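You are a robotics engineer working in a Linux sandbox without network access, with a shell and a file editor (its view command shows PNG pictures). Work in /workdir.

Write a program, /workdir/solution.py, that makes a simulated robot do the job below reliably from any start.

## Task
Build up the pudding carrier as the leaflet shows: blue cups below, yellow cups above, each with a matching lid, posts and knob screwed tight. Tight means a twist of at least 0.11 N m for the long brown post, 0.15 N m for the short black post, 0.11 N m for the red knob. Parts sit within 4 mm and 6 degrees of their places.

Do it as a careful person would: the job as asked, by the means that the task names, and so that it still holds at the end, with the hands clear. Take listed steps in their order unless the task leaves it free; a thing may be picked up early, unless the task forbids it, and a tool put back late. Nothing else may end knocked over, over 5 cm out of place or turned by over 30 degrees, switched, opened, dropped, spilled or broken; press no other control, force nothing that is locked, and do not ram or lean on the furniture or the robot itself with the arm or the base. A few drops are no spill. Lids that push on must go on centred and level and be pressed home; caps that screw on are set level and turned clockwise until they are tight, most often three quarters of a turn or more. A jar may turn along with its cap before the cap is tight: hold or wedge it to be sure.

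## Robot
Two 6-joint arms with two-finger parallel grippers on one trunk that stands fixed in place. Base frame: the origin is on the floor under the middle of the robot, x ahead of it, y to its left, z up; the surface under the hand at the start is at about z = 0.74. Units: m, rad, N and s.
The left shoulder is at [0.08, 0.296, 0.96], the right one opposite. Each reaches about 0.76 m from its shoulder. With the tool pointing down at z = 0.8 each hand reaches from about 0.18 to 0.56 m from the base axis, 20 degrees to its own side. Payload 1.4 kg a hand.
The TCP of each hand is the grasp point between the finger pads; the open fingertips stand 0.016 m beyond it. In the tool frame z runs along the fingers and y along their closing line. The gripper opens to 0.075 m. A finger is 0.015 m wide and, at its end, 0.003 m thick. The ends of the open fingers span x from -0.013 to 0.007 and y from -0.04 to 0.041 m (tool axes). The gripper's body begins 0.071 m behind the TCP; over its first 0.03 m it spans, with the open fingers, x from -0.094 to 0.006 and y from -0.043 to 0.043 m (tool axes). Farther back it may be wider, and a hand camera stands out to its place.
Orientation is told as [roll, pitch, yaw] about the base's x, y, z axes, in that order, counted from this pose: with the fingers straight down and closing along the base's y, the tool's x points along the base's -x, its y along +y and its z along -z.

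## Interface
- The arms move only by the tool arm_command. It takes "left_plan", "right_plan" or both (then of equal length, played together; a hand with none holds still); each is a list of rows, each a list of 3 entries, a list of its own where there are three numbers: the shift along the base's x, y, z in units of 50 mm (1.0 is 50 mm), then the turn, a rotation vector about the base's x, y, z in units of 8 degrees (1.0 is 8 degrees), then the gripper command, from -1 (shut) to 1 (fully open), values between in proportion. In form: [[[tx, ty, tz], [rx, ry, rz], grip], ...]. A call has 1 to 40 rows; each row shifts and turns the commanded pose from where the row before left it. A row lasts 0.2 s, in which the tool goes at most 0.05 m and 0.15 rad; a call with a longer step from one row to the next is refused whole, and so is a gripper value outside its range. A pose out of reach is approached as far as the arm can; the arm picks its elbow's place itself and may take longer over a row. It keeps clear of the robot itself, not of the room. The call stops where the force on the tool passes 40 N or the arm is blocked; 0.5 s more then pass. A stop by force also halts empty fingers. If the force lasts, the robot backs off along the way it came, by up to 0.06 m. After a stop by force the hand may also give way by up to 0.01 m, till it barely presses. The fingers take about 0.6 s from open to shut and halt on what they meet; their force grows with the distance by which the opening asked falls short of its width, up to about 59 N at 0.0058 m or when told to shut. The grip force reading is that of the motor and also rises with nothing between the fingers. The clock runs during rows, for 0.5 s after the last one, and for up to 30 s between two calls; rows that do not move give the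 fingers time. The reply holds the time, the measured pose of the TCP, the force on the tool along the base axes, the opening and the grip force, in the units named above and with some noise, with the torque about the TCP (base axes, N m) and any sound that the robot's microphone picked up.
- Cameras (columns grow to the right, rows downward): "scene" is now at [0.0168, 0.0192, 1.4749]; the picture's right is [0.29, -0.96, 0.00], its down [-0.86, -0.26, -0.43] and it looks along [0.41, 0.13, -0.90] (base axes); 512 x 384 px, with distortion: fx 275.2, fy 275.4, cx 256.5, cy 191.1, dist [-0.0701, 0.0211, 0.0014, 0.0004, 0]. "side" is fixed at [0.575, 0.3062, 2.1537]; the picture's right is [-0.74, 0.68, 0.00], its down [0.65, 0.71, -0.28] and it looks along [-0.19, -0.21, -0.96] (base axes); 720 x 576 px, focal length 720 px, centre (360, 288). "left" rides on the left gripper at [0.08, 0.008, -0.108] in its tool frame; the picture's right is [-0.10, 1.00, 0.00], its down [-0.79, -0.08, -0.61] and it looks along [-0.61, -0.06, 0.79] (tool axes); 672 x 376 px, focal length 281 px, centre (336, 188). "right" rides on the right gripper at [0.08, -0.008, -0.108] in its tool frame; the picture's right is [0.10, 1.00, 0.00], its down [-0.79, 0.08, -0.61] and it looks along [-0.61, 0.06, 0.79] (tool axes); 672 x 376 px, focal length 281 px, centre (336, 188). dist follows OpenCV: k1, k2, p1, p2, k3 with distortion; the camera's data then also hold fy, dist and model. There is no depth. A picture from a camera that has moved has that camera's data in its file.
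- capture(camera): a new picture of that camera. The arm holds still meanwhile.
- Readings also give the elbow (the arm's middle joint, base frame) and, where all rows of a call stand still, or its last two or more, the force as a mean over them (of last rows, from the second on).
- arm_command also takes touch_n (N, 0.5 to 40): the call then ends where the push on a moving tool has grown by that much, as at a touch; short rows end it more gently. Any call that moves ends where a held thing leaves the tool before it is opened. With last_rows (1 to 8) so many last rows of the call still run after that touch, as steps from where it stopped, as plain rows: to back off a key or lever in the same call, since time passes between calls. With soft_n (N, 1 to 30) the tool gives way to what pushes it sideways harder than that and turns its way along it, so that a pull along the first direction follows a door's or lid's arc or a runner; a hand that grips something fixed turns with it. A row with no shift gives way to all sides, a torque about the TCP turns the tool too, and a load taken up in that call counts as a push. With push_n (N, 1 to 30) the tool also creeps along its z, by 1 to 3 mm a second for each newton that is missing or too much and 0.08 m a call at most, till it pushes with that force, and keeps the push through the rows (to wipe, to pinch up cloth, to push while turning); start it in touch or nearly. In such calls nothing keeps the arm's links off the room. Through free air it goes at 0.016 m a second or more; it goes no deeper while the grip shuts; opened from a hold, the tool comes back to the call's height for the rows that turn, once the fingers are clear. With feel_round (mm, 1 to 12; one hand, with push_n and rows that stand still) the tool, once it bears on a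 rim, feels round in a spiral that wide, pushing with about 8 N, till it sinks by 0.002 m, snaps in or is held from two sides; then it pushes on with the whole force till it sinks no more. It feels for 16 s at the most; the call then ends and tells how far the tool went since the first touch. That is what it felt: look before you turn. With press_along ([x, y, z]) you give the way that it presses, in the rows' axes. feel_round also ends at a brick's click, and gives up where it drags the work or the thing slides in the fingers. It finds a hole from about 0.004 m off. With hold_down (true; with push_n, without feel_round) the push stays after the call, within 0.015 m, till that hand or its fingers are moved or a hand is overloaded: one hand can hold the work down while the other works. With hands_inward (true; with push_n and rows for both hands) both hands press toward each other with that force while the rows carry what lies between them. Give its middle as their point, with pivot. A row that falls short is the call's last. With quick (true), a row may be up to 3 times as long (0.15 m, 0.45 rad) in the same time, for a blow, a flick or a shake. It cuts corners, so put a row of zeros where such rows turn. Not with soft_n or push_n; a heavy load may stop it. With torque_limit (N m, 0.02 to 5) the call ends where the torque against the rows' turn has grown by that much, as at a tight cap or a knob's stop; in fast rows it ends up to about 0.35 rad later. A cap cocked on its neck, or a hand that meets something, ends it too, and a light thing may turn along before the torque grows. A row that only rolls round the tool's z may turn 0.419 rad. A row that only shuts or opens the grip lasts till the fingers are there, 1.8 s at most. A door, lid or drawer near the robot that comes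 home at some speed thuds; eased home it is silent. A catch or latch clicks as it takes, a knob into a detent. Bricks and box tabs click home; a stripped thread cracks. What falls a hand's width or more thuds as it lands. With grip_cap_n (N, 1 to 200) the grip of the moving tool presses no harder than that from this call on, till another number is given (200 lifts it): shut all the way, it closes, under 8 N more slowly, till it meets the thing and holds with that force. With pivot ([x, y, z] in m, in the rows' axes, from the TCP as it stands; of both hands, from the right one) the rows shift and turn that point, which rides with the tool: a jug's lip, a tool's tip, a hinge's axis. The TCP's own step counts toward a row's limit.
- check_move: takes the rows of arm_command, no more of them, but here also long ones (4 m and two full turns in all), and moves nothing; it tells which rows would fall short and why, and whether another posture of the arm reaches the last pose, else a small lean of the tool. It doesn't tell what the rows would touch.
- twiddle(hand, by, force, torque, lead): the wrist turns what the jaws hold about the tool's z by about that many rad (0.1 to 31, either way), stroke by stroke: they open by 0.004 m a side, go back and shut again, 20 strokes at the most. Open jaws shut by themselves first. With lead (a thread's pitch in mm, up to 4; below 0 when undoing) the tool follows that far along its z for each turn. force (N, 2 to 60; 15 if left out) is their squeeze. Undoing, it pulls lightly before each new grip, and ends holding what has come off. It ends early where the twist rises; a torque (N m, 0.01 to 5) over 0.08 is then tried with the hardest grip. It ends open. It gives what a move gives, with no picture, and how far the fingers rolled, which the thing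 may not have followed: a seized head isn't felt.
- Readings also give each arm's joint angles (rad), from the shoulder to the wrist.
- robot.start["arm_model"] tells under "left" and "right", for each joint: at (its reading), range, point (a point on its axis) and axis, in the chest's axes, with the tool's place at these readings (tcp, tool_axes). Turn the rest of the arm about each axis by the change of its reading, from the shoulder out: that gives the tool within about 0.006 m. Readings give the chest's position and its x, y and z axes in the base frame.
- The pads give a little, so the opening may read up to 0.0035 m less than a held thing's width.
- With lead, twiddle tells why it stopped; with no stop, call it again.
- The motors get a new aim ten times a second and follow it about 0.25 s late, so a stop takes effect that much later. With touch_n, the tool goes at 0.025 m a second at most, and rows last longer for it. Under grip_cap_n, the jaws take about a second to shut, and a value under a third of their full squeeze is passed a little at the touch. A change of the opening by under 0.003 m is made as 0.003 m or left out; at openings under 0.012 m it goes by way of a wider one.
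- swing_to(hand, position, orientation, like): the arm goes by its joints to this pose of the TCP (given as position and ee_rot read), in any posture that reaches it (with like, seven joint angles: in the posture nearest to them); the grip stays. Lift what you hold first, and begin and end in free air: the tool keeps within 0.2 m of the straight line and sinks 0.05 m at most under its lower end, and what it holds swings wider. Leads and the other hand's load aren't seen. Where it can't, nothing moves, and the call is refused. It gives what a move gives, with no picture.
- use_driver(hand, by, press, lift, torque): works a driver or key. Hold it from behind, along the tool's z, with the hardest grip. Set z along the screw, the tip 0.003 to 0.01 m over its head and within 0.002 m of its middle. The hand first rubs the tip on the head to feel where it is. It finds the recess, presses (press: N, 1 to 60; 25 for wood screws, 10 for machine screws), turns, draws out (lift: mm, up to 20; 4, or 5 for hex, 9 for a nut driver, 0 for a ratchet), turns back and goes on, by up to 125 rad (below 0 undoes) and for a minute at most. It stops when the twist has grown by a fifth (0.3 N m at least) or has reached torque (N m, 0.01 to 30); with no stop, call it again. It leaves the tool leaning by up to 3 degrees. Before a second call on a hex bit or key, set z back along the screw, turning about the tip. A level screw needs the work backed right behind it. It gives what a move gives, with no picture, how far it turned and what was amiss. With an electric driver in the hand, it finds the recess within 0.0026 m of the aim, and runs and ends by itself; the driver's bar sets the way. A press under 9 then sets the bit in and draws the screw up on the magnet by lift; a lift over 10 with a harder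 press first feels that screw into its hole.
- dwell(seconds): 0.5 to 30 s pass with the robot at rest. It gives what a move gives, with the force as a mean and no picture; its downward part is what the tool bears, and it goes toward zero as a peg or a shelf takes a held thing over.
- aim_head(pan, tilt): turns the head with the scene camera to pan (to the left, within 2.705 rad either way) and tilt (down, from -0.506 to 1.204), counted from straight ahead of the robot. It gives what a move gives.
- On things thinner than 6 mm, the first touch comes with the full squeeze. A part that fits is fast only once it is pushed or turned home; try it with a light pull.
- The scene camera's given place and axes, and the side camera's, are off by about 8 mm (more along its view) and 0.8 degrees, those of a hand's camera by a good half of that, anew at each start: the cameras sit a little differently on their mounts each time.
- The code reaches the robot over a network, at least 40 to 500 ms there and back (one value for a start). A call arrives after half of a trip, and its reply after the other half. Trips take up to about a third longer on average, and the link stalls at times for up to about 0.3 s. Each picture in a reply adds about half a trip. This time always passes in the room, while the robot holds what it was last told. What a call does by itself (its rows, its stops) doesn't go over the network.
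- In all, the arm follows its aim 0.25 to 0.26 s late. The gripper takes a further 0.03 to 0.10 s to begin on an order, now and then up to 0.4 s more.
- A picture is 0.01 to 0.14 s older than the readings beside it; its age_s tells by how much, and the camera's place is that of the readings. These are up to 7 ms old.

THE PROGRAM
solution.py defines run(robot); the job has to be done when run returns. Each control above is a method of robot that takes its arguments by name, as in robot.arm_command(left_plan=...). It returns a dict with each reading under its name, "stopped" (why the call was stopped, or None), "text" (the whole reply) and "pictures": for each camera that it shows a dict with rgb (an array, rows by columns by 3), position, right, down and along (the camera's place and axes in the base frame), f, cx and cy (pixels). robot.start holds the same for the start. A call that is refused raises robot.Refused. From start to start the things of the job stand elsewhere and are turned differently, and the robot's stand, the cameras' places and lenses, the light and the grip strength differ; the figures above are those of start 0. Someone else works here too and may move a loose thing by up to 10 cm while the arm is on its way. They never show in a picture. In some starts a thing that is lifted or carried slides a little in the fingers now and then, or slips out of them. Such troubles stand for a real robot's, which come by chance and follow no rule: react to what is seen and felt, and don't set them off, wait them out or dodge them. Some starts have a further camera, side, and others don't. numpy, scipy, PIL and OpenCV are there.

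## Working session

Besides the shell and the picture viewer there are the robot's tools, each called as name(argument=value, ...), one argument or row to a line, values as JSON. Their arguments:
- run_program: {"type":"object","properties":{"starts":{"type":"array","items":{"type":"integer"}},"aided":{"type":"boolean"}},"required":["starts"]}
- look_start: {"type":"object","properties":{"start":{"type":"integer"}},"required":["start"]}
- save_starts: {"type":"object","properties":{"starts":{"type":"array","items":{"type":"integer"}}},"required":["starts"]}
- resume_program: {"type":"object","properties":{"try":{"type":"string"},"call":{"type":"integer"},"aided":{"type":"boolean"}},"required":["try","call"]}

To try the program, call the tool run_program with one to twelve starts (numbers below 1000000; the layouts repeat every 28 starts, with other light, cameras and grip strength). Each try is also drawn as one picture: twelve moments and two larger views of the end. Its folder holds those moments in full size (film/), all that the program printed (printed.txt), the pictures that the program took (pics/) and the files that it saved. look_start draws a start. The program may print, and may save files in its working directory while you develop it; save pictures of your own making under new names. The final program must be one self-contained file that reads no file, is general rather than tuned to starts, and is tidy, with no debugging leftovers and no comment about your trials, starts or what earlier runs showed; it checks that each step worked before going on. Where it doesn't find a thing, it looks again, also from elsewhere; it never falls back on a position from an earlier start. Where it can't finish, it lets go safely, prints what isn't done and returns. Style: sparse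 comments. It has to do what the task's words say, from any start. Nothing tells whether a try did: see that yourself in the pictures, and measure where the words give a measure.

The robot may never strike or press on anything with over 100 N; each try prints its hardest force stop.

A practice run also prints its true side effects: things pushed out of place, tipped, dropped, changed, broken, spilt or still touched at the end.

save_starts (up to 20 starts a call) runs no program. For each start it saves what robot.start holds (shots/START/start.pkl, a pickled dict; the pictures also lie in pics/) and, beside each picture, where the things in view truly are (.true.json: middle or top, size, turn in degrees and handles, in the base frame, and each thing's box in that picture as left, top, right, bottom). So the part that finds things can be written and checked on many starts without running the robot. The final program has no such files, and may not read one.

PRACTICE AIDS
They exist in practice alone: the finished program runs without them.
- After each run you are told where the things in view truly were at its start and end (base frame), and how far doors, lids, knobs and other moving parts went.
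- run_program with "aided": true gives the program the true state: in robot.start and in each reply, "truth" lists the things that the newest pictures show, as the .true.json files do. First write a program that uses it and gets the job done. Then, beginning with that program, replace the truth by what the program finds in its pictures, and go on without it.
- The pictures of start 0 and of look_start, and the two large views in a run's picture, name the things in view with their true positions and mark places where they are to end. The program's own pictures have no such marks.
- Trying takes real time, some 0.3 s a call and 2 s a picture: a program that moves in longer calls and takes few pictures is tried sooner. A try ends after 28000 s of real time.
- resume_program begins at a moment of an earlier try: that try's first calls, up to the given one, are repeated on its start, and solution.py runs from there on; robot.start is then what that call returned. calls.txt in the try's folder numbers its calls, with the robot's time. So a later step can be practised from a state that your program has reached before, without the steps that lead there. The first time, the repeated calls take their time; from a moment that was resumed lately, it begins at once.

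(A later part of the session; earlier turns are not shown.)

```bash
cd /workdir && wc -l src/*.py && cat stub.py && cat src/kin.py src/geo.py src/parts.py src/body.py
```

```text
    80 src/body.py
    34 src/dev.py
    26 src/devlog.py
    16 src/devprobe.py
    15 src/devstate.py
    34 src/devview.py
    28 src/exp0.py
   213 src/geo.py
   130 src/geo_old.py
   158 src/handle.py
   292 src/job.py
   188 src/kin.py
   132 src/look.py
   168 src/move.py
    55 src/parts.py
   399 src/plan.py
   146 src/screw.py
   176 src/see.py
    94 src/see0.py
   539 src/world.py
  2923 total
import sys; sys.path.insert(0,'/workdir/src')
import job
from dev import *
PROBES=('024_start3','024_start6','024_start7')
def run(robot):
    if os.getcwd().endswith(PROBES):
        import devprobe; devprobe.install()
    try: job.run(Dev(robot))
    except Exception: say(traceback.format_exc()); print(traceback.format_exc())
import contextlib
import itertools

import numpy as np
import cv2
from scipy.spatial.transform import Rotation

SIDE = {"left": 1.0, "right": -1.0}
UP = np.array([0.0, 0.0, 1.0])
TOOL_DOWN = np.diag([-1.0, 1.0, -1.0])
SHOULDER_Z, SHOULDER_OUT = 0.96, 0.02
UPPER_ARM, FOREARM, ELBOW_BEND, WRIST = 0.264, 0.2522, 0.2402, 0.074
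TCP_OFFSET = np.array([0.044, 0.0, 0.1663])
Q_LOW = np.array([-2.5, -1.536, 0.2402, -1.536, -1.536, -2.059])
Q_HIGH = np.array([2.5, 2.059, 3.054, 1.536, 1.536, 2.059])


def other_than(hand):
    return "left" if hand == "right" else "right"


def unit(v):
    v = np.asarray(v, float)
    return v / np.maximum(np.linalg.norm(v, axis=-1, keepdims=True), 1e-12)


def rot(axis, angle):
    angle = np.asarray(angle, float)
    c, s = np.cos(angle), np.sin(angle)
    i, j = (axis + 1) % 3, (axis + 2) % 3
    R = np.zeros(angle.shape + (3, 3))
    R[..., axis, axis] = 1
    R[..., i, i], R[..., j, j], R[..., j, i], R[..., i, j] = c, c, s, -s
    return R


def exp_rot(w):
    return cv2.Rodrigues(np.asarray(w, float))[0]


def log_rot(R):
    return Rotation.from_matrix(R).as_rotvec()


def pose(R=None, p=(0, 0, 0)):
    R = np.eye(3) if R is None else np.asarray(R)
    T = np.zeros(np.broadcast_shapes(R.shape[:-2], np.shape(p)[:-1]) + (4, 4))
    T[..., :3, :3], T[..., :3, 3], T[..., 3, 3] = R, p, 1
    return T


def inv(T):
    R = np.swapaxes(T[..., :3, :3], -1, -2)
    return pose(R, -np.einsum("...ij,...j->...i", R, T[..., :3, 3]))


def apply(T, X):
    return np.asarray(X) @ np.swapaxes(T[..., :3, :3], -1, -2) + (T[..., None, :3, 3] if T.ndim > 2 else T[:3, 3])


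def shifted(T, d):
    T = T.copy()
    T[..., :3, 3] += d
    return T


def nudged(T, d):
    """T moved by the shift d[:3] and the turn d[3:], both in its own axes."""
    return T @ pose(exp_rot(d[3:]), d[:3])


def between(A, B):
    D = inv(A) @ B
    return np.r_[D[:3, 3], log_rot(D[:3, :3])]


def adjoint(T):
    R = T[:3, :3]
    return np.block([[R, np.cross(T[:3, 3], R.T).T], [np.zeros((3, 3)), R]])


def rigid(columns, p):
    U, _, V = np.linalg.svd(np.transpose(columns))
    return pose(U @ V, p)


def chain(hand, q):
    """Joint points, joint axes and tool pose for joint angles q (..., 6)."""
    q = np.asarray(q, float)
    Z = rot(2, q[..., 0])
    out, across = Z[..., 0], Z[..., 1]

    def link(angle):
        return np.sin(angle)[..., None] * out + np.cos(angle)[..., None] * UP

    pitch = q[..., 1] + q[..., 2] + q[..., 3]
    root = np.array([0.06, 0.3 * SIDE[hand], SHOULDER_Z]) + 0 * out
    shoulder = root + SHOULDER_OUT * out
    elbow = shoulder + UPPER_ARM * link(q[..., 1])
    wrist = elbow + FOREARM * link(q[..., 1] + q[..., 2] - ELBOW_BEND)
    cross = wrist + WRIST * link(pitch)
    A = Z @ rot(1, pitch - np.pi)
    B = A @ rot(0, q[..., 4])
    R = B @ rot(2, q[..., 5]) @ TOOL_DOWN
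    points = np.stack([root, shoulder, elbow, wrist, cross, cross], -2)
    axes = np.stack([Z[..., 2], across, across, across, A[..., 0], B[..., 2]], -2)
    return points, axes, pose(R, cross + R @ TCP_OFFSET)


def fk(hand, q):
    return chain(hand, q)[2]


def jacobian(hand, q):
    points, axes, T = chain(hand, q)
    return np.swapaxes(np.concatenate([np.cross(axes, T[..., None, :3, 3] - points), axes], -1), -1, -2)


def ik(hand, T, error=0):
    """Joint readings for tool poses T and the least room (rad) to a joint limit; below 0 is out of reach."""
    R = T[..., :3, :3]
    cross = T[..., :3, 3] - R @ TCP_OFFSET - np.array([0.06, 0.3 * SIDE[hand], SHOULDER_Z])
    q1 = np.arctan2(cross[..., 1], cross[..., 0])
    M = rot(2, -q1) @ R @ TOOL_DOWN
    q5 = -np.arcsin(np.clip(M[..., 1, 2], -1, 1))
    pitch = np.arctan2(M[..., 0, 2], M[..., 2, 2]) + np.pi
    q6 = np.arctan2(M[..., 1, 0], M[..., 1, 1])
    r = np.hypot(cross[..., 0], cross[..., 1]) - SHOULDER_OUT - WRIST * np.sin(pitch)
    z = cross[..., 2] - WRIST * np.cos(pitch)
    c = (r * r + z * z - UPPER_ARM ** 2 - FOREARM ** 2) / (2 * UPPER_ARM * FOREARM)
    bend = np.arccos(np.clip(c, -1, 1))
    q2 = np.arctan2(r, z) - np.arctan2(FOREARM * np.sin(bend), UPPER_ARM + FOREARM * np.cos(bend))
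    q = np.stack([q1, q2, bend + ELBOW_BEND, pitch - q2 - bend - ELBOW_BEND, q5, q6], -1) - error
    return q, room_of(q) - np.maximum(c - 1, 0)


def bend_of(q):
    return q[..., 2] - ELBOW_BEND


def drawn_in(q, bend):
    """The readings q with the wrist drawn toward the shoulder till the elbow has at least that bend."""
    return q + np.maximum(bend - bend_of(q), 0)[..., None] * (0, -0.49, 1, -0.51, 0, 0)


def room_of(q):
    return np.minimum(q - Q_LOW, Q_HIGH - q).min(-1)


def within_limits(q, room):
    return np.clip(q, Q_LOW + room, Q_HIGH - room)


def read_pose(reply, hand):
    R = Rotation.from_euler("xyz", reply[hand + "_ee_rot"]).as_matrix() @ TOOL_DOWN
    return pose(R, reply[hand + "_position"])


def offset(A, B):
    """The shift and turn from pose A to pose B, in the room's axes."""
    return np.r_[(B - A)[:3, 3], log_rot(B[:3, :3] @ A[:3, :3].T)]


def read_joints(reply, hand):
    """The joint readings, which are coarse, refined by the tool's pose."""
    side, rounding = SIDE[hand], np.repeat([0.00005, 0.0003], 3)
    q = (np.delete(reply[hand + "_joint angles"], 2) - (0, 0, 0, 0, np.pi / 2, 0)) * (-side, 1, 1, 1, side, side)
    J = jacobian(hand, q) / rounding[:, None]
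    return q + np.linalg.solve(J.T @ J + np.eye(6) / 0.0006 ** 2, J.T @ (offset(fk(hand, q), read_pose(reply, hand)) / rounding))


def line(A, B, count):
    turn = log_rot(B[:3, :3] @ A[:3, :3].T)
    return np.array([pose(exp_rot(turn * t) @ A[:3, :3], A[:3, 3] + (B - A)[:3, 3] * t) for t in np.linspace(0, 1, count)])


def swung(T, point, angles):
    """T turned about the upright through a point."""
    return pose(None, point) @ pose(rot(2, angles)) @ shifted(T, -np.asarray(point))


def backed(T, distance):
    return T @ pose(None, (0, 0, -distance))


def tool_pose(p, yaw=0.0, tilt=0.0):
    """Fingers level; tilt above 0 points them toward the heading yaw, with the camera underneath."""
    return pose(rot(2, yaw) @ rot(1, -np.asarray(tilt, float)) @ TOOL_DOWN, p)
from kin import *
from scipy.spatial import ConvexHull
from scipy.spatial.distance import cdist

NOTHING, BLUE, YELLOW, WHITE, PUDDING, BROWN, BLACK, RED, STEEL, DARK = range(10)


def box(*spans):
    return np.array(list(itertools.product(*spans)), float)


class Shape:
    """Turned solids, each a centre and a profile of (r, z, paint) in mm that runs from below outward and up."""

    CELL, RIM = 0.0005, 0.06

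    def __init__(self, *solids):
        rows, self.corners, self.solids = [], [], solids
        for (x, y), profile in solids:
            first = len(rows)
            for a, b in zip(profile, profile[1:]):
                rows.append([x, y, a[0], a[1], b[0], b[1], a[2]])
            self.corners += [(max(i - 1, first), i, 0) for i in range(first, len(rows)) if rows[i][2] > 0]
            if rows[-1][4] > 0:
                self.corners.append((len(rows) - 1, len(rows) - 1, 1))
        rows = np.array(rows, float)
        self.centre, self.a, self.b = rows[:, :2] / 1000, rows[:, 2:4] / 1000, rows[:, 4:6] / 1000
        self.paint = rows[:, 6].astype(int)
        self.normal = unit((self.b - self.a)[:, ::-1] * [1, -1])
        self.height = self.a[:, 1].max()
        self.radius = self.a[:, 0].max()
        self.ledge = self.a[self.a[:, 0] == self.radius, 1].max()
        self.middle = np.array([0, 0, self.height / 2])
        self.reach = np.hypot(self.radius, self.height / 2)
        self.hull = box((-self.radius, self.radius), (-self.radius, self.radius), (0, self.height))
        self.fields = None

    def lowest(self, tilt):
        """Height of the lowest point over the origin when the axis leans by tilt."""
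        return (self.a[:, 1] * np.cos(tilt) - self.a[:, 0] * abs(np.sin(tilt))).min()

    def distance(self, X):
        """Signed distance of points given in the shape's own frame."""
        if self.fields is None:
            self.fields = []
            for centre, profile in self.solids:
                outline = (np.array(profile)[:, :2] / 1000 + [0, self.RIM]) / self.CELL
                solid = np.zeros((outline.max(0) + self.RIM / self.CELL).astype(int)[::-1], np.uint8)
                cv2.fillPoly(solid, [np.round(outline).astype(np.int32)], 1)
                outer, inner = (cv2.distanceTransform(m, cv2.DIST_L2, cv2.DIST_MASK_PRECISE) for m in (1 - solid, solid))
                self.fields.append((np.array(centre) / 1000, (outer - inner) * self.CELL))
        least = np.inf
        for (x, y), field in self.fields:
            r, z = np.hypot(X[..., 0] - x, X[..., 1] - y) / self.CELL, (X[..., 2] + self.RIM) / self.CELL
            i, j = np.clip(z + 0.5, 0, field.shape[0] - 1).astype(int), np.minimum(r + 0.5, field.shape[1] - 1).astype(int)
            least = np.minimum(least, field[i, j] + np.maximum(np.hypot(z - i, r - j) - 1, 0) * self.CELL * 0.7)
        return least

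    def skin(self, step):
        """Points all over the surface."""
        out = []
        for centre, a, b in zip(self.centre, self.a, self.b):
            for r, z in np.linspace(a, b, int(np.linalg.norm(b - a) / step) + 1, endpoint=False):
                t = np.linspace(0, 2 * np.pi, int(2 * np.pi * r / step) + 1, endpoint=False)
                out.append(np.c_[centre[0] + r * np.cos(t), centre[1] + r * np.sin(t), z + 0 * t])
        out = np.concatenate(out)
        return out[np.unique(np.round(out / (0.6 * step)), axis=0, return_index=True)[1]]

    def cast(self, eye, rays):
        """Depth and paint of the first hit of each ray, in the shape's own frame."""
        ox, oy = (eye[:2] - self.centre).T
        dx, dy, dz = rays[:, :1], rays[:, 1:2], rays[:, 2:]
        nr, nz = self.normal.T
        k0 = nr * self.a[:, 0] + nz * (self.a[:, 1] - eye[2])
        k1 = -nz * dz
        A = nr ** 2 * (dx * dx + dy * dy) - k1 * k1
        B = nr ** 2 * (ox * dx + oy * dy) - k0 * k1
        C = nr ** 2 * (ox * ox + oy * oy) - k0 * k0
        with np.errstate(all="ignore"):
            t = np.where(nr == 0, -k0 / k1, (-B - np.sign(nr) * np.sqrt(B * B - A * C)) / A)
            r, z = np.sqrt((ox + t * dx) ** 2 + (oy + t * dy) ** 2) - self.a[:, 0], eye[2] + t * dz - self.a[:, 1]
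            run = self.b - self.a
            along = (r * run[:, 0] + z * run[:, 1]) / (run ** 2).sum(1)
            t = np.where((t > 0) & (along >= 0) & (along <= 1) & (np.abs(r * nr + z * nz) < 1e-5), t, np.inf)
        first = t.argmin(1)
        depth = t[np.arange(len(t)), first]
        return depth, np.where(np.isfinite(depth), self.paint[first], NOTHING)

    def contours(self, eye, step):
        """Rows of point, tangent and place in the profile, on the outline and the borders between paints."""
        e = eye[:2] - self.centre
        rho, toward = np.linalg.norm(e, axis=1) + 1e-9, np.arctan2(e[:, 1], e[:, 0])
        nr, nz = self.normal.T
        lean = nz * (eye[2] - self.a[:, 1]) - nr * self.a[:, 0]
        out = []
        for i, j, end in self.corners:
            r, z = (self.b if end else self.a)[j]
            n = int(min(max(2 * np.pi * r / step, 12), 150))
            t = np.arange(n) * 2 * np.pi / n
            near, far = (nr[k] * rho[k] * np.cos(t) + lean[k] > 0 for k in (i, j))
            t = t[near | far if i == j or self.paint[i] != self.paint[j] else near != far] + toward[j]
            c, s, zero = np.cos(t), np.sin(t), 0 * t
            out.append([self.centre[j, 0] + r * c, self.centre[j, 1] + r * s, z + zero, -s, c, zero, j + 0.999 * end + zero])
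        for j in np.flatnonzero(np.abs(lean) < np.abs(nr) * rho):
            run = self.b[j] - self.a[j]
            n = int(np.hypot(*run) / step + 0.7)
            along = (np.arange(n) + 0.5) / max(n, 1)
            (r, z), (dr, dz) = (self.a[j] + along[:, None] * run).T, unit(run)
            for side in (-1, 1):
                t = toward[j] + side * np.arccos(-lean[j] / (nr[j] * rho[j])) + 0 * r
                c, s = np.cos(t), np.sin(t)
                out.append([self.centre[j, 0] + r * c, self.centre[j, 1] + r * s, z, dr * c, dr * s, dz + 0 * r, j + along])
        return np.concatenate(out, 1).T


class Block:
    """The convex hull of some points."""

    def __init__(self, points):
        self.points = np.array(points, float)
        self.planes = np.unique(ConvexHull(self.points).equations.round(5), axis=0).astype(np.float32)

    def cast(self, eye, rays):
        slope = rays.astype(np.float32) @ self.planes[:, :3].T
        with np.errstate(all="ignore"):
            t = -(self.planes[:, :3] @ eye + self.planes[:, 3]).astype(np.float32) / slope
        enter, leave = np.where(slope < 0, t, 0).max(-1), np.where(slope >= 0, t, np.inf).min(-1)
        return np.where((enter < leave) & (enter > 0), enter, np.inf)


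class Slab:
    """A box without paint, which hides what is behind it."""

    def __init__(self, low, high):
        self.block, self.middle, self.reach = Block(box(*zip(low, high))), (low + high) / 2, np.linalg.norm(high - low) / 2

    def cast(self, eye, rays):
        return self.block.cast(eye, rays), np.full(len(rays), NOTHING)


def rod(a, b, radius):
    """Corners of an eight-sided rod from a to b."""
    across = np.linalg.svd([np.subtract(b, a)])[2][1:]
    t = np.arange(8) * np.pi / 4
    ring = 1.05 * radius * np.c_[np.cos(t), np.sin(t)] @ across
    return np.r_[ring + a, ring + b]


def box_distance(X, low, high):
    d = np.maximum(low - X, X - high)
    return np.linalg.norm(np.maximum(d, 0), axis=-1) + np.minimum(d.max(-1), 0)


class Lens:
    def __init__(self, picture):
        self.f = np.array([picture["f"], picture.get("fy", picture["f"])])
        self.c = np.array([picture["cx"], picture["cy"]]) - 0.5
        self.dist = np.array(picture.get("dist", np.zeros(5)), float)
        self.size = np.array(picture["rgb"].shape[1::-1])
        self.grid = self.rays(np.stack(np.meshgrid(*map(np.arange, self.size)), -1)).astype(np.float32)

    def warp(self, p):
        k1, k2, p1, p2, k3 = self.dist
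        x, y = p[..., 0], p[..., 1]
        r2 = np.minimum(x * x + y * y, 3)
        s = 1 + r2 * (k1 + r2 * (k2 + r2 * k3))
        return np.stack([x * s + 2 * p1 * x * y + p2 * (r2 + 2 * x * x), y * s + p1 * (r2 + 2 * y * y) + 2 * p2 * x * y], -1)

    def pixels(self, X):
        p = X[..., :2] / np.maximum(X[..., 2:], 1e-3)
        return (self.warp(p) if self.dist.any() else p) * self.f + self.c

    def rays(self, uv):
        p = seen = (np.asarray(uv, float) - self.c) / self.f
        for _ in range(6 if self.dist.any() else 0):
            p = p + seen - self.warp(p)
        return np.concatenate([p, np.ones_like(p[..., :1])], -1)

    def inside(self, uv, margin=3):
        return ((uv >= margin) & (uv <= self.size - 1 - margin)).all(-1)

    def window(self, X, margin=1):
        """The rows and columns of the picture that hold the camera points X."""
        uv = self.pixels(X)
        low, high = (np.clip(c, 0, self.size).astype(int) for c in (uv.min(0) - margin, uv.max(0) + margin + 1))
        return slice(low[1], high[1]), slice(low[0], high[0])


def given_camera(picture):
    return rigid([picture["right"], picture["down"], picture["along"]], picture["position"])


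def cast_all(items, rays):
    """Depth, paint and owner along camera rays; items are (shape, pose in the camera's frame)."""
    depth, paint, owner = np.full(len(rays), np.inf), np.zeros(len(rays), int), np.full(len(rays), -1)
    directions = unit(rays)
    for k, (shape, T) in enumerate(items):
        middle = T[:3, :3] @ shape.middle + T[:3, 3]
        ahead = directions @ middle
        near = np.flatnonzero((middle @ middle - ahead ** 2 < shape.reach ** 2) & (ahead > -shape.reach))
        if len(near):
            d, p = shape.cast(-T[:3, :3].T @ T[:3, 3], rays[near] @ T[:3, :3])
            nearer = d < depth[near]
            near = near[nearer]
            depth[near], paint[near], owner[near] = d[nearer], p[nearer], k
    return depth, paint, owner


def sample(image, uv, how=cv2.INTER_LINEAR):
    uv = np.asarray(uv, np.float32)
    flat = uv.reshape(-1, uv.shape[-2], 2) if uv.ndim > 2 else uv[None]
    out = cv2.remap(image, flat[..., 0], flat[..., 1], how, borderMode=cv2.BORDER_REPLICATE)
    return out.reshape(uv.shape[:-1] + image.shape[2:])
from geo import *

TABLE, BOARD = 0.74, 0.754
RING_CENTRES = [53.9 * np.array([np.cos(a), np.sin(a)]) for a in np.radians([180, 60, -60])]


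def turned(*runs):
    """A solid about the shape's axis, from runs of a paint followed by profile points."""
    return (0, 0), [(r, z, run[0]) for run in runs for r, z in run[1:]]


def rings(paint, z, height):
    return [(c, [(30.35, z, paint), (30.35, z + height, paint), (27.8, z + height, paint), (26, z, paint)]) for c in RING_CENTRES]


def cup(paint):
    return Shape(turned([paint, (0, 0), (22, 0), (24.7, 6), (27, 14), (27.4, 41), (26.7, 42), (24.7, 42), (24, 41)],
                        [PUDDING, (23.8, 33), (0, 33)]))


def lid(paint):
    return Shape(turned([paint, (0, 0), (18, 0), (22, 6), (27.4, 6), (27.4, 8.2), (5.7, 13), (5.7, 15.3), (7.9, 16.3), (7.9, 24.5), (6.4, 26), (0, 26)]))


BASE = Shape(turned([NOTHING, (0, 0), (80, 0)], [BLUE, (80, 10.4), (88.5, 10.4), (88.5, 13)], [WHITE, (86.8, 13)],
                    [STEEL, (3, 13), (3, 23), (1.5, 25), (0, 25)]), *rings(BLUE, 13, 6.5))
TIER = Shape(turned([YELLOW, (0, 0), (88, 0), (88, 3)], [WHITE, (87.6, 3), (13, 3), (13, 20)], [NOTHING, (3.5, 20), (3.5, 5), (0, 5)]),
             *rings(YELLOW, 3, 6))
LONG_POST = Shape(turned([BROWN, (0, 0), (14, 0), (14, 5), (9, 11.7), (9, 46), (12.4, 50), (12.4, 72)], [STEEL, (3, 72), (3, 102), (1.5, 104), (0, 104)]))
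SHORT_POST = Shape(turned([BLACK, (0, 0), (14, 0), (14, 5), (9, 12), (9, 38), (11, 42), (11, 64)], [STEEL, (3, 64), (3, 74), (1.5, 76), (0, 76)]))
LID_FLIP = pose(rot(0, np.pi), (0, 0, 0.0142))
KNOB = Shape(turned([RED, (0, 0), (12, 0), (12, 8), (17.6, 11.5), (17.7, 23), (16.3, 25.6), (0, 25.6)]))


class Kind:
    """leans: how its axis may lean (degrees) on a flat top; perches: how else it may be found, as across an edge;
    flops: leans from which it rights itself; bands: (low, high, width) in mm where it may be held, the best first;
    force: how hard; folds: its symmetry, 0 if round."""

    def __init__(self, name, shape, paint, count, weight, leans, perches, bands, force, folds=0, flops=()):
        self.name, self.shape, self.paint, self.count, self.weight = name, shape, paint, count, weight
        self.leans, self.rests, self.releases = (np.radians([*leans, *more]) for more in ((), perches, flops))
        self.bands, self.force, self.folds = np.array(bands) / 1000, force, folds


KINDS = {kind.name: kind for kind in [
    Kind("base", BASE, WHITE, 1, 0, [0], [], [], 0, folds=3),
    Kind("tier", TIER, WHITE, 1, 2.6, [0], [], [(13, 17, 26)], 35, folds=3),
    Kind("long post", LONG_POST, BROWN, 1, 0.2, [0, 91], [78, 104], [(55, 67, 25), (19, 39, 18)], 25),
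    Kind("short post", SHORT_POST, BLACK, 1, 0.2, [0, 93], [80, 108], [(47, 59, 22), (19, 31, 18)], 25),
    Kind("knob", KNOB, RED, 1, 0.1, [0, 63, 90], [180], [(14.5, 19.5, 35.5), (3, 5, 24)], 20),
    Kind("blue cup", cup(BLUE), BLUE, 3, 1.3, [0, 88], [27, 180], [(20, 38, 55)], 30),
    Kind("yellow cup", cup(YELLOW), YELLOW, 3, 1.3, [0, 88], [27, 180], [(20, 38, 55)], 30),
    Kind("blue lid", lid(BLUE), BLUE, 3, 0.1, [0], [36, 145], [(19, 23, 16), (6.5, 7.5, 55)], 15, flops=[35, 60]),
    Kind("yellow lid", lid(YELLOW), YELLOW, 3, 0.1, [0], [36, 145], [(19, 23, 16), (6.5, 7.5, 55)], 15, flops=[35, 60])]}
from parts import *

# A finger in the tool frame (mm): z, the pad's back edge in x, the finger's thickness.
FINGER = np.array([(16, -4, 2.4), (10, -9.9, 3.4), (2, -17.7, 4.6), (-6, -23.6, 5.8), (-10, -26.5, 6.4), (-18, -32.4, 9.3),
                   (-26, -38.3, 12.6), (-34, -44.2, 15.8), (-44, -60, 21), (-56, -98, 29)])
FINGER_FRONT, TOE = 7.0, 0.02
LINK_RADII = 0.05, 0.04, 0.042


def camera_mount(hand):
    s = SIDE[hand]
    return rigid([(-0.0975 * s, 0.9952, 0), (-0.7871, -0.0772 * s, -0.612), (-0.609, -0.0596 * s, 0.7909)],
                 (0.0798, 0.0077 * s, -0.1082 if s > 0 else -0.1071))


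def finger_corners(rows, side):
    return np.array([(x, side * (TOE * (16 - z) + y), z) for z, back, thick in rows
                     for x, y in ((back, 0), (back, 0.7 * thick), (FINGER_FRONT, 0), (FINGER_FRONT, thick))]) / 1000


FINGER_BLOCKS = [(side, Block(finger_corners(FINGER[rows], side)))
                 for side in (-1, 1) for rows in ([0, 2, 4], [4, 7], [7, 8], [8, 9])]
HAND_BLOCKS = [Block(points / 1000) for points in (
    box((-100, 9), (-50, 50), (-88, -68)), box((-8, 9), (-50, 50), (-68, -53)), rod((-44, 0, -88), (-44, 0, -215), 31),
    box((-15, 75), (-10, 10), (-128, -116)), box((71, 101), (-22, 22), (-137, -106)))]


def hand_blocks(T, width):
    fingers = [(block, T @ pose(None, (0, side * width / 2, 0))) for side, block in FINGER_BLOCKS]
    return fingers + [(block, T) for block in HAND_BLOCKS]


def finger_outline(width):
    """Points, tangents and inward directions along those edges of the fingers that their own camera sees."""
    z, back, thick = FINGER[:8].T
    lines = [(np.c_[back, 0 * z, z][:7], (1, 0, 0)), (np.c_[FINGER_FRONT + 0 * z, thick, z], (0, -1, 0)),
             (np.array([(5.5, 0.3, 16.1), (-2.5, 0, 16.1)]), (0, 0, -1))]
    out = []
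    for side, (line, inward) in itertools.product((-1, 1), lines):
        line = (line / 1000 + np.outer(width / 2 + TOE * (0.016 - line[:, 2] / 1000), (0, 1, 0))) * (1, side, 1)
        for a, b in zip(line, line[1:]):
            out += [[a + (b - a) * t, unit(b - a), np.multiply(inward, (1, side, 1))] for t in (0.2, 0.4, 0.6, 0.8)]
    return np.swapaxes(out, 0, 1)


def hand_balls():
    """Rows of centre, radius and the finger that the ball moves with (0 for none), which fill the hand."""
    balls = []
    for z in (14.5, 9, 3, -4, -12, -21, -31, -42, -56):
        back, thick = (np.interp(-z, -FINGER[:, 0], FINGER[:, k]) for k in (1, 2))
        r = thick / 2 + 0.3
        for x in np.linspace(back + r, FINGER_FRONT - r, int((FINGER_FRONT - back) / max(7, 1.8 * r)) + 2):
            balls += [(x, side * (TOE * (16 - z) + thick / 2), z, r, side) for side in (-1, 1)]
    balls += [(x, y, -69, 22, 0) for x in (-81, -57, -33, -10) for y in (-33, 0, 33)]
    balls += [(-44, 0, z, 34, 0) for z in (-105, -140, -175, -205)] + [(-84, 0, -97, 20, 0)]
    balls += [(x, 0, -122, 12, 0) for x in (5, 25, 45, 62)] + [(86, y, -121, 21, 0) for y in (-8, 8)]
    return np.array(balls) / (1000, 1000, 1000, 1000, 1)


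HAND_BALLS = hand_balls()
LINK_STEPS = np.linspace(0, 1, 6)[:, None]


def link_ends(hand, q):
    points, axes, _ = chain(hand, q)
    return [points[..., k, :] for k in (1, 2, 3)] + [points[..., 4, :] + 0.03 * unit(points[..., 4, :] - points[..., 3, :])]


def link_balls(hand, q):
    ends = [p[..., None, :] for p in link_ends(hand, q)]
    centres = np.concatenate([a + (b - a) * LINK_STEPS for a, b in zip(ends, ends[1:])], -2)
    return centres, np.repeat(LINK_RADII, len(LINK_STEPS))


def gravity_torques(hand, q):
    points, axes, T = chain(hand, q)
    centres = np.r_[(points[1:4] + points[2:5]) / 2, [points[4] + 0.06 * T[:3, 2]]]
    weights = np.outer([1.4, 1.0, 0.5, 0.9], -9.81 * UP)
    carried = np.array([1, 2, 3, 5]) >= np.arange(6)[:, None]
    return (np.einsum("jkc,jc->jk", np.cross(centres - points[:, None], weights), axes) * carried).sum(1)
```

```bash
cd /workdir && cat src/see.py
```

```text
from body import *


def soft(x):
    return 1 / (1 + np.exp(-np.clip(x, -30, 30)))


def paint_planes(rgb):
    """How well each pixel matches each paint, from 0 to 1."""
    log = np.log(cv2.GaussianBlur(rgb, (0, 0), 0.5) + 8)
    a, b, light = log[..., 0] - log[..., 1], log[..., 1] - log[..., 2], log.max(2)
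    blue = soft(-(a + b + 0.1) / 0.07)
    grey, lit = soft((0.4 - a - b) / 0.07) * (1 - blue), soft((light - 4.15) / 0.1)
    yellowish, reddish = soft((0.3 + 0.25 * b - a) / 0.04), soft((0.42 * a - b) / 0.04)
    return {BLUE: blue, YELLOW: soft((b - 0.72) / 0.07) * yellowish, RED: soft((a - 0.55) / 0.06) * reddish,
            BROWN: soft((a - 0.55) / 0.04) * (1 - reddish) * (1 - yellowish),
            WHITE: soft((0.45 - a - b) / 0.05) * (1 - blue) * soft((light - 4.5) / 0.1),
            PUDDING: soft((0.75 - a - b) / 0.07) * (1 - blue) * lit,
            BLACK: grey * (1 - lit), STEEL: grey * lit, DARK: (5.6 - light) * 0.8}


class Edges:
    """Points X on a model's edges, with their pixels, normals, weights and the paints on either side."""

    def __init__(self, X, uv, normal, depth, weight, paints, tag=None):
        self.X, self.uv, self.normal, self.depth, self.weight, self.paints, self.tag = X, uv, normal, depth, weight, paints, tag


class Fit:
    """A pose in the camera's frame with the information H and the pull g that the edges give about it."""

    def __init__(self, T, H, g, edges, miss):
        self.T, self.H, self.g, self.edges, self.miss = T, H, g, edges, miss
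        hits = np.minimum(2 * edges.match, 1) * np.exp(-0.5 * (miss / 0.9) ** 2)
        self.count = edges.weight.sum()
        self.share = hits @ edges.weight / self.count


class View:
    def __init__(self, picture, lens):
        self.lens, self.rgb = lens, picture["rgb"].astype(np.float32)
        self.planes = paint_planes(self.rgb)
        self.cover = np.full(self.rgb.shape[:2], 9, np.float32)

    def add_cover(self, blocks, grow):
        """Notes the depth of the robot's own parts, given as (block, pose in the camera's frame), grown by some pixels."""
        depth = np.full(self.cover[::2, ::2].shape, 9, np.float32)
        for block, T in blocks:
            X = apply(T, block.points)
            if X[:, 2].max() > 0.02:
                window = tuple(slice(s.start // 2, (s.stop + 1) // 2) for s in self.lens.window(X))
                rays = self.lens.grid[::2, ::2][window]
                if rays.size:
                    depth[window] = np.minimum(depth[window], block.cast(inv(T)[:3, 3], rays @ T[:3, :3].astype(np.float32)))
        depth = depth.repeat(2, 0).repeat(2, 1)[:self.cover.shape[0], :self.cover.shape[1]]
        self.cover = np.minimum(self.cover, cv2.erode(depth, cv2.getStructuringElement(cv2.MORPH_ELLIPSE, (2 * grow + 1,) * 2)))

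    def free(self, uv, depth):
        return (sample(self.cover, uv, cv2.INTER_NEAREST) > depth) & self.lens.inside(uv, 1)

    def project(self, T, X, tangents):
        C = apply(T, X)
        uv = self.lens.pixels(C)
        run = self.lens.pixels(C + 1e-4 * tangents @ T[:3, :3].T) - uv
        weight = np.minimum(1, np.linalg.norm(run, axis=1) * C[:, 2] / (1e-4 * self.lens.f[0]))
        return uv, unit(run)[:, ::-1] * [1, -1], C[:, 2], weight

    def edges(self, shape, T, others=()):
        step = 3 * max(apply(T, shape.middle)[2], 0.08) / self.lens.f[0]
        rows = shape.contours(inv(T)[:3, 3], step)
        seen = self.project(T, rows[:, :3], rows[:, 3:6])
        keep = (seen[2] > 0.03) & self.lens.inside(seen[0]) & self.free(seen[0], seen[2])
        rows, (uv, normal, depth, weight) = rows[keep], (a[keep] for a in seen)
        rays = self.lens.rays(np.r_[uv - 0.6 * normal, uv + 0.6 * normal])
        hit, paints, owner = (a.reshape(2, -1) for a in cast_all([(shape, T), *others], rays))
        plain = paints[0] == paints[1]
        keep = (hit.min(0) > depth - 0.004) & ((owner == 0) & (hit < depth + 0.008)).any(0)
        keep &= ~plain | (paints[0] != NOTHING) & (hit.max(0) > hit.min(0) + 0.005)
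        weight = weight * np.where(plain | np.isin(paints, (NOTHING, STEEL, WHITE)).all(0), 0.4, 1)
        return Edges(rows[keep, :3], uv[keep], normal[keep], depth[keep], weight[keep], paints[:, keep], rows[keep, 6])

    def finger_edges(self, width, T):
        X, tangents, inward = finger_outline(width)
        uv, normal, depth, weight = self.project(T, X, tangents)
        normal *= -np.sign(((self.lens.pixels(apply(T, X + 1e-4 * inward)) - uv) * normal).sum(1))[:, None]
        return Edges(X, uv, normal, 0 * depth, weight, np.outer([DARK, NOTHING], np.ones(len(X), int)))

    def search(self, edges, span):
        """Finds for each point the edge in the picture that has the right paints, within span pixels."""
        steps = np.arange(-span - 3, span + 3.1, 0.5)
        points = edges.uv[:, None] + steps[:, None] * edges.normal[:, None]
        level, plain = np.zeros(points.shape[:2], np.float32), edges.paints[0] == edges.paints[1]
        for paint in set(np.unique(edges.paints)) - {NOTHING} | {DARK}:
            sign = (edges.paints[0] == paint).astype(np.float32) - (edges.paints[1] == paint) + 2.5 * (plain & (paint == DARK))
            if sign.any():
                level[sign != 0] += sign[sign != 0, None] * sample(self.planes[paint], points[sign != 0])
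        fall = cv2.filter2D(level, -1, np.array([[1, 1, 1, 0, -1, -1, -1]], np.float32) / 3) * self.free(points, edges.depth[:, None])
        fall[plain] = np.abs(fall[plain])
        best = ((fall + 0.05) * np.exp(-0.5 * (steps / (span + 0.5)) ** 2) * (np.abs(steps) <= span)).argmax(1)
        offset, fine = steps[best], np.arange(-2.5, 2.6, 0.5)
        for _ in range(2):
            strip = sample(self.rgb, edges.uv[:, None] + (offset[:, None] + fine)[..., None] * edges.normal[:, None])
            contrast = strip[:, 8] - strip[:, 2]
            slope = np.maximum(np.einsum("nsc,nc->ns", strip[:, 2:] - strip[:, :-2], unit(contrast)), 0)
            slope = slope ** 2 * np.exp(-0.5 * (fine[1:-1] / 1.3) ** 2)
            offset = offset + slope @ fine[1:-1] / (slope.sum(1) + 1e-6)
        edges.found = edges.uv + offset[:, None] * edges.normal
        edges.match = np.clip((fall[np.arange(len(best)), best] - 0.1) / 0.3, 0, 1)
        edges.trust = np.maximum(edges.match, 0.3 * (span <= 2)) * np.clip(np.linalg.norm(contrast, axis=1) / 20, 0, 1)

    def misses(self, edges, T):
        C = apply(T, edges.X)
        g = edges.normal * self.lens.f / C[:, 2:]
        g = np.c_[g, -(g * C[:, :2]).sum(1) / C[:, 2]] @ T[:3, :3]
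        return ((edges.found - self.lens.pixels(C)) * edges.normal).sum(1), np.c_[g, np.cross(edges.X, g)]

    def fit(self, outline, prior, spread, spans, T=None):
        """The likeliest pose of a model whose edges outline(T) gives, from a prior pose with covariance spread."""
        T = prior if T is None else T
        for span in spans:
            edges = outline(T)
            if edges.weight.sum() < 6:
                return None
            self.search(edges, span)
            for last in (False, False, True):
                miss, J = self.misses(edges, T)
                w = edges.trust * edges.weight / ((1 + (miss / (0.3 * span + 0.2)) ** 2) * (0.5 + span / 6)) ** 2
                H, g = J.T @ (w[:, None] * J), J.T @ (w * miss)
                if not last:
                    T = nudged(prior, spread @ np.linalg.solve(np.eye(6) + H @ spread, g + H @ between(prior, T)))
        return Fit(T, H, g, edges, miss)

    def render(self, shape, T, others=(), margin=0, stride=1):
        """The window round a thing, the paints that show of it there, and where nothing else is expected."""
        window = tuple(slice(s.start, s.stop, stride) for s in self.lens.window(apply(T, shape.hull), margin))
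        rays = self.lens.grid[window]
        depth, paint, owner = (a.reshape(rays.shape[:2]) for a in cast_all([(shape, T), *others], rays.reshape(-1, 3)))
        own = (owner == 0) & (depth < self.cover[window])
        return window, paint * own, (owner < 0) & (self.cover[window] > 8)

    def likeness(self, kind, T, others):
        """The share of a thing's pixels that have its paints, less the same paint spilling round it."""
        pixels = self.lens.f[0] * kind.shape.radius / max(apply(T, kind.shape.middle)[2], 0.05)
        window, paint, empty = self.render(kind.shape, T, others, 8, int(pixels / 14) + 1)
        if (paint > 0).sum() < 12:
            return 0.0
        paints = [p for p in np.unique(paint) if p not in (NOTHING, STEEL)] or [kind.paint]
        weights = np.array([min((paint == p).sum(), 30) + 1 for p in paints])
        shares = [self.planes[p][window][paint == p].sum() / max((paint == p).sum(), 1) for p in paints]
        match = np.exp(np.log(np.add(shares, 0.01)) @ weights / weights.sum())
        near, far = (cv2.dilate((paint > 0).astype(np.uint8), np.ones((k, k))) > 0 for k in (3, 9))
        band = far & ~near & empty
        spill, paper = (self.planes[p][window][band].sum() / (band.sum() + 10) for p in (kind.paint, WHITE))
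        return match - 0.7 * spill - 3 * max(paper - 0.55, 0)

    def slide(self, shape, T, span, planes=None):
        """Shifts a thing in the picture by up to span pixels to where its paints fit best; gives pose and score."""
        middle = apply(T, shape.middle)
        stride = int(self.lens.f[0] * shape.reach / max(middle[2], 0.05) / 18) + 1
        uv = self.lens.pixels(apply(T, shape.hull))
        low, high = np.maximum(uv.min(0) - 2 * stride, -span), np.minimum(uv.max(0) + 2 * stride, self.lens.size + span)
        if (high < low + 3 * stride).any():
            return T, 0.0
        n = int(np.ceil(span / stride))
        grid = np.stack(np.meshgrid(*(np.arange(a - n * stride, b + n * stride, stride) for a, b in zip(low, high))), -1)
        inner = grid[n:-n, n:-n]
        paint = cast_all([(shape, T)], self.lens.rays(inner.reshape(-1, 2)))[1].reshape(inner.shape[:2])
        free, score, total = self.free(grid, middle[2]), np.zeros((2 * n + 1,) * 2), 1e-9
        for p in set(np.unique(paint)) - {NOTHING, STEEL}:
            weight = 0.3 if p in (WHITE, PUDDING) else 1
            seen = (sample((planes or self.planes)[p], grid) - 0.4) * free
            score += weight * cv2.matchTemplate(seen, cv2.GaussianBlur((paint == p).astype(np.float32), (0, 0), 0.8), cv2.TM_CCORR)
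            total += weight * (paint == p).sum()
        y, x = np.unravel_index(score.argmax(), score.shape)
        target = self.lens.rays(self.lens.pixels(middle) + stride * np.array([x - n, y - n]))
        return pose(exp_rot(np.cross(unit(middle), unit(target)))) @ T, score.max() * (stride * middle[2] / self.lens.f[0]) ** 2
```

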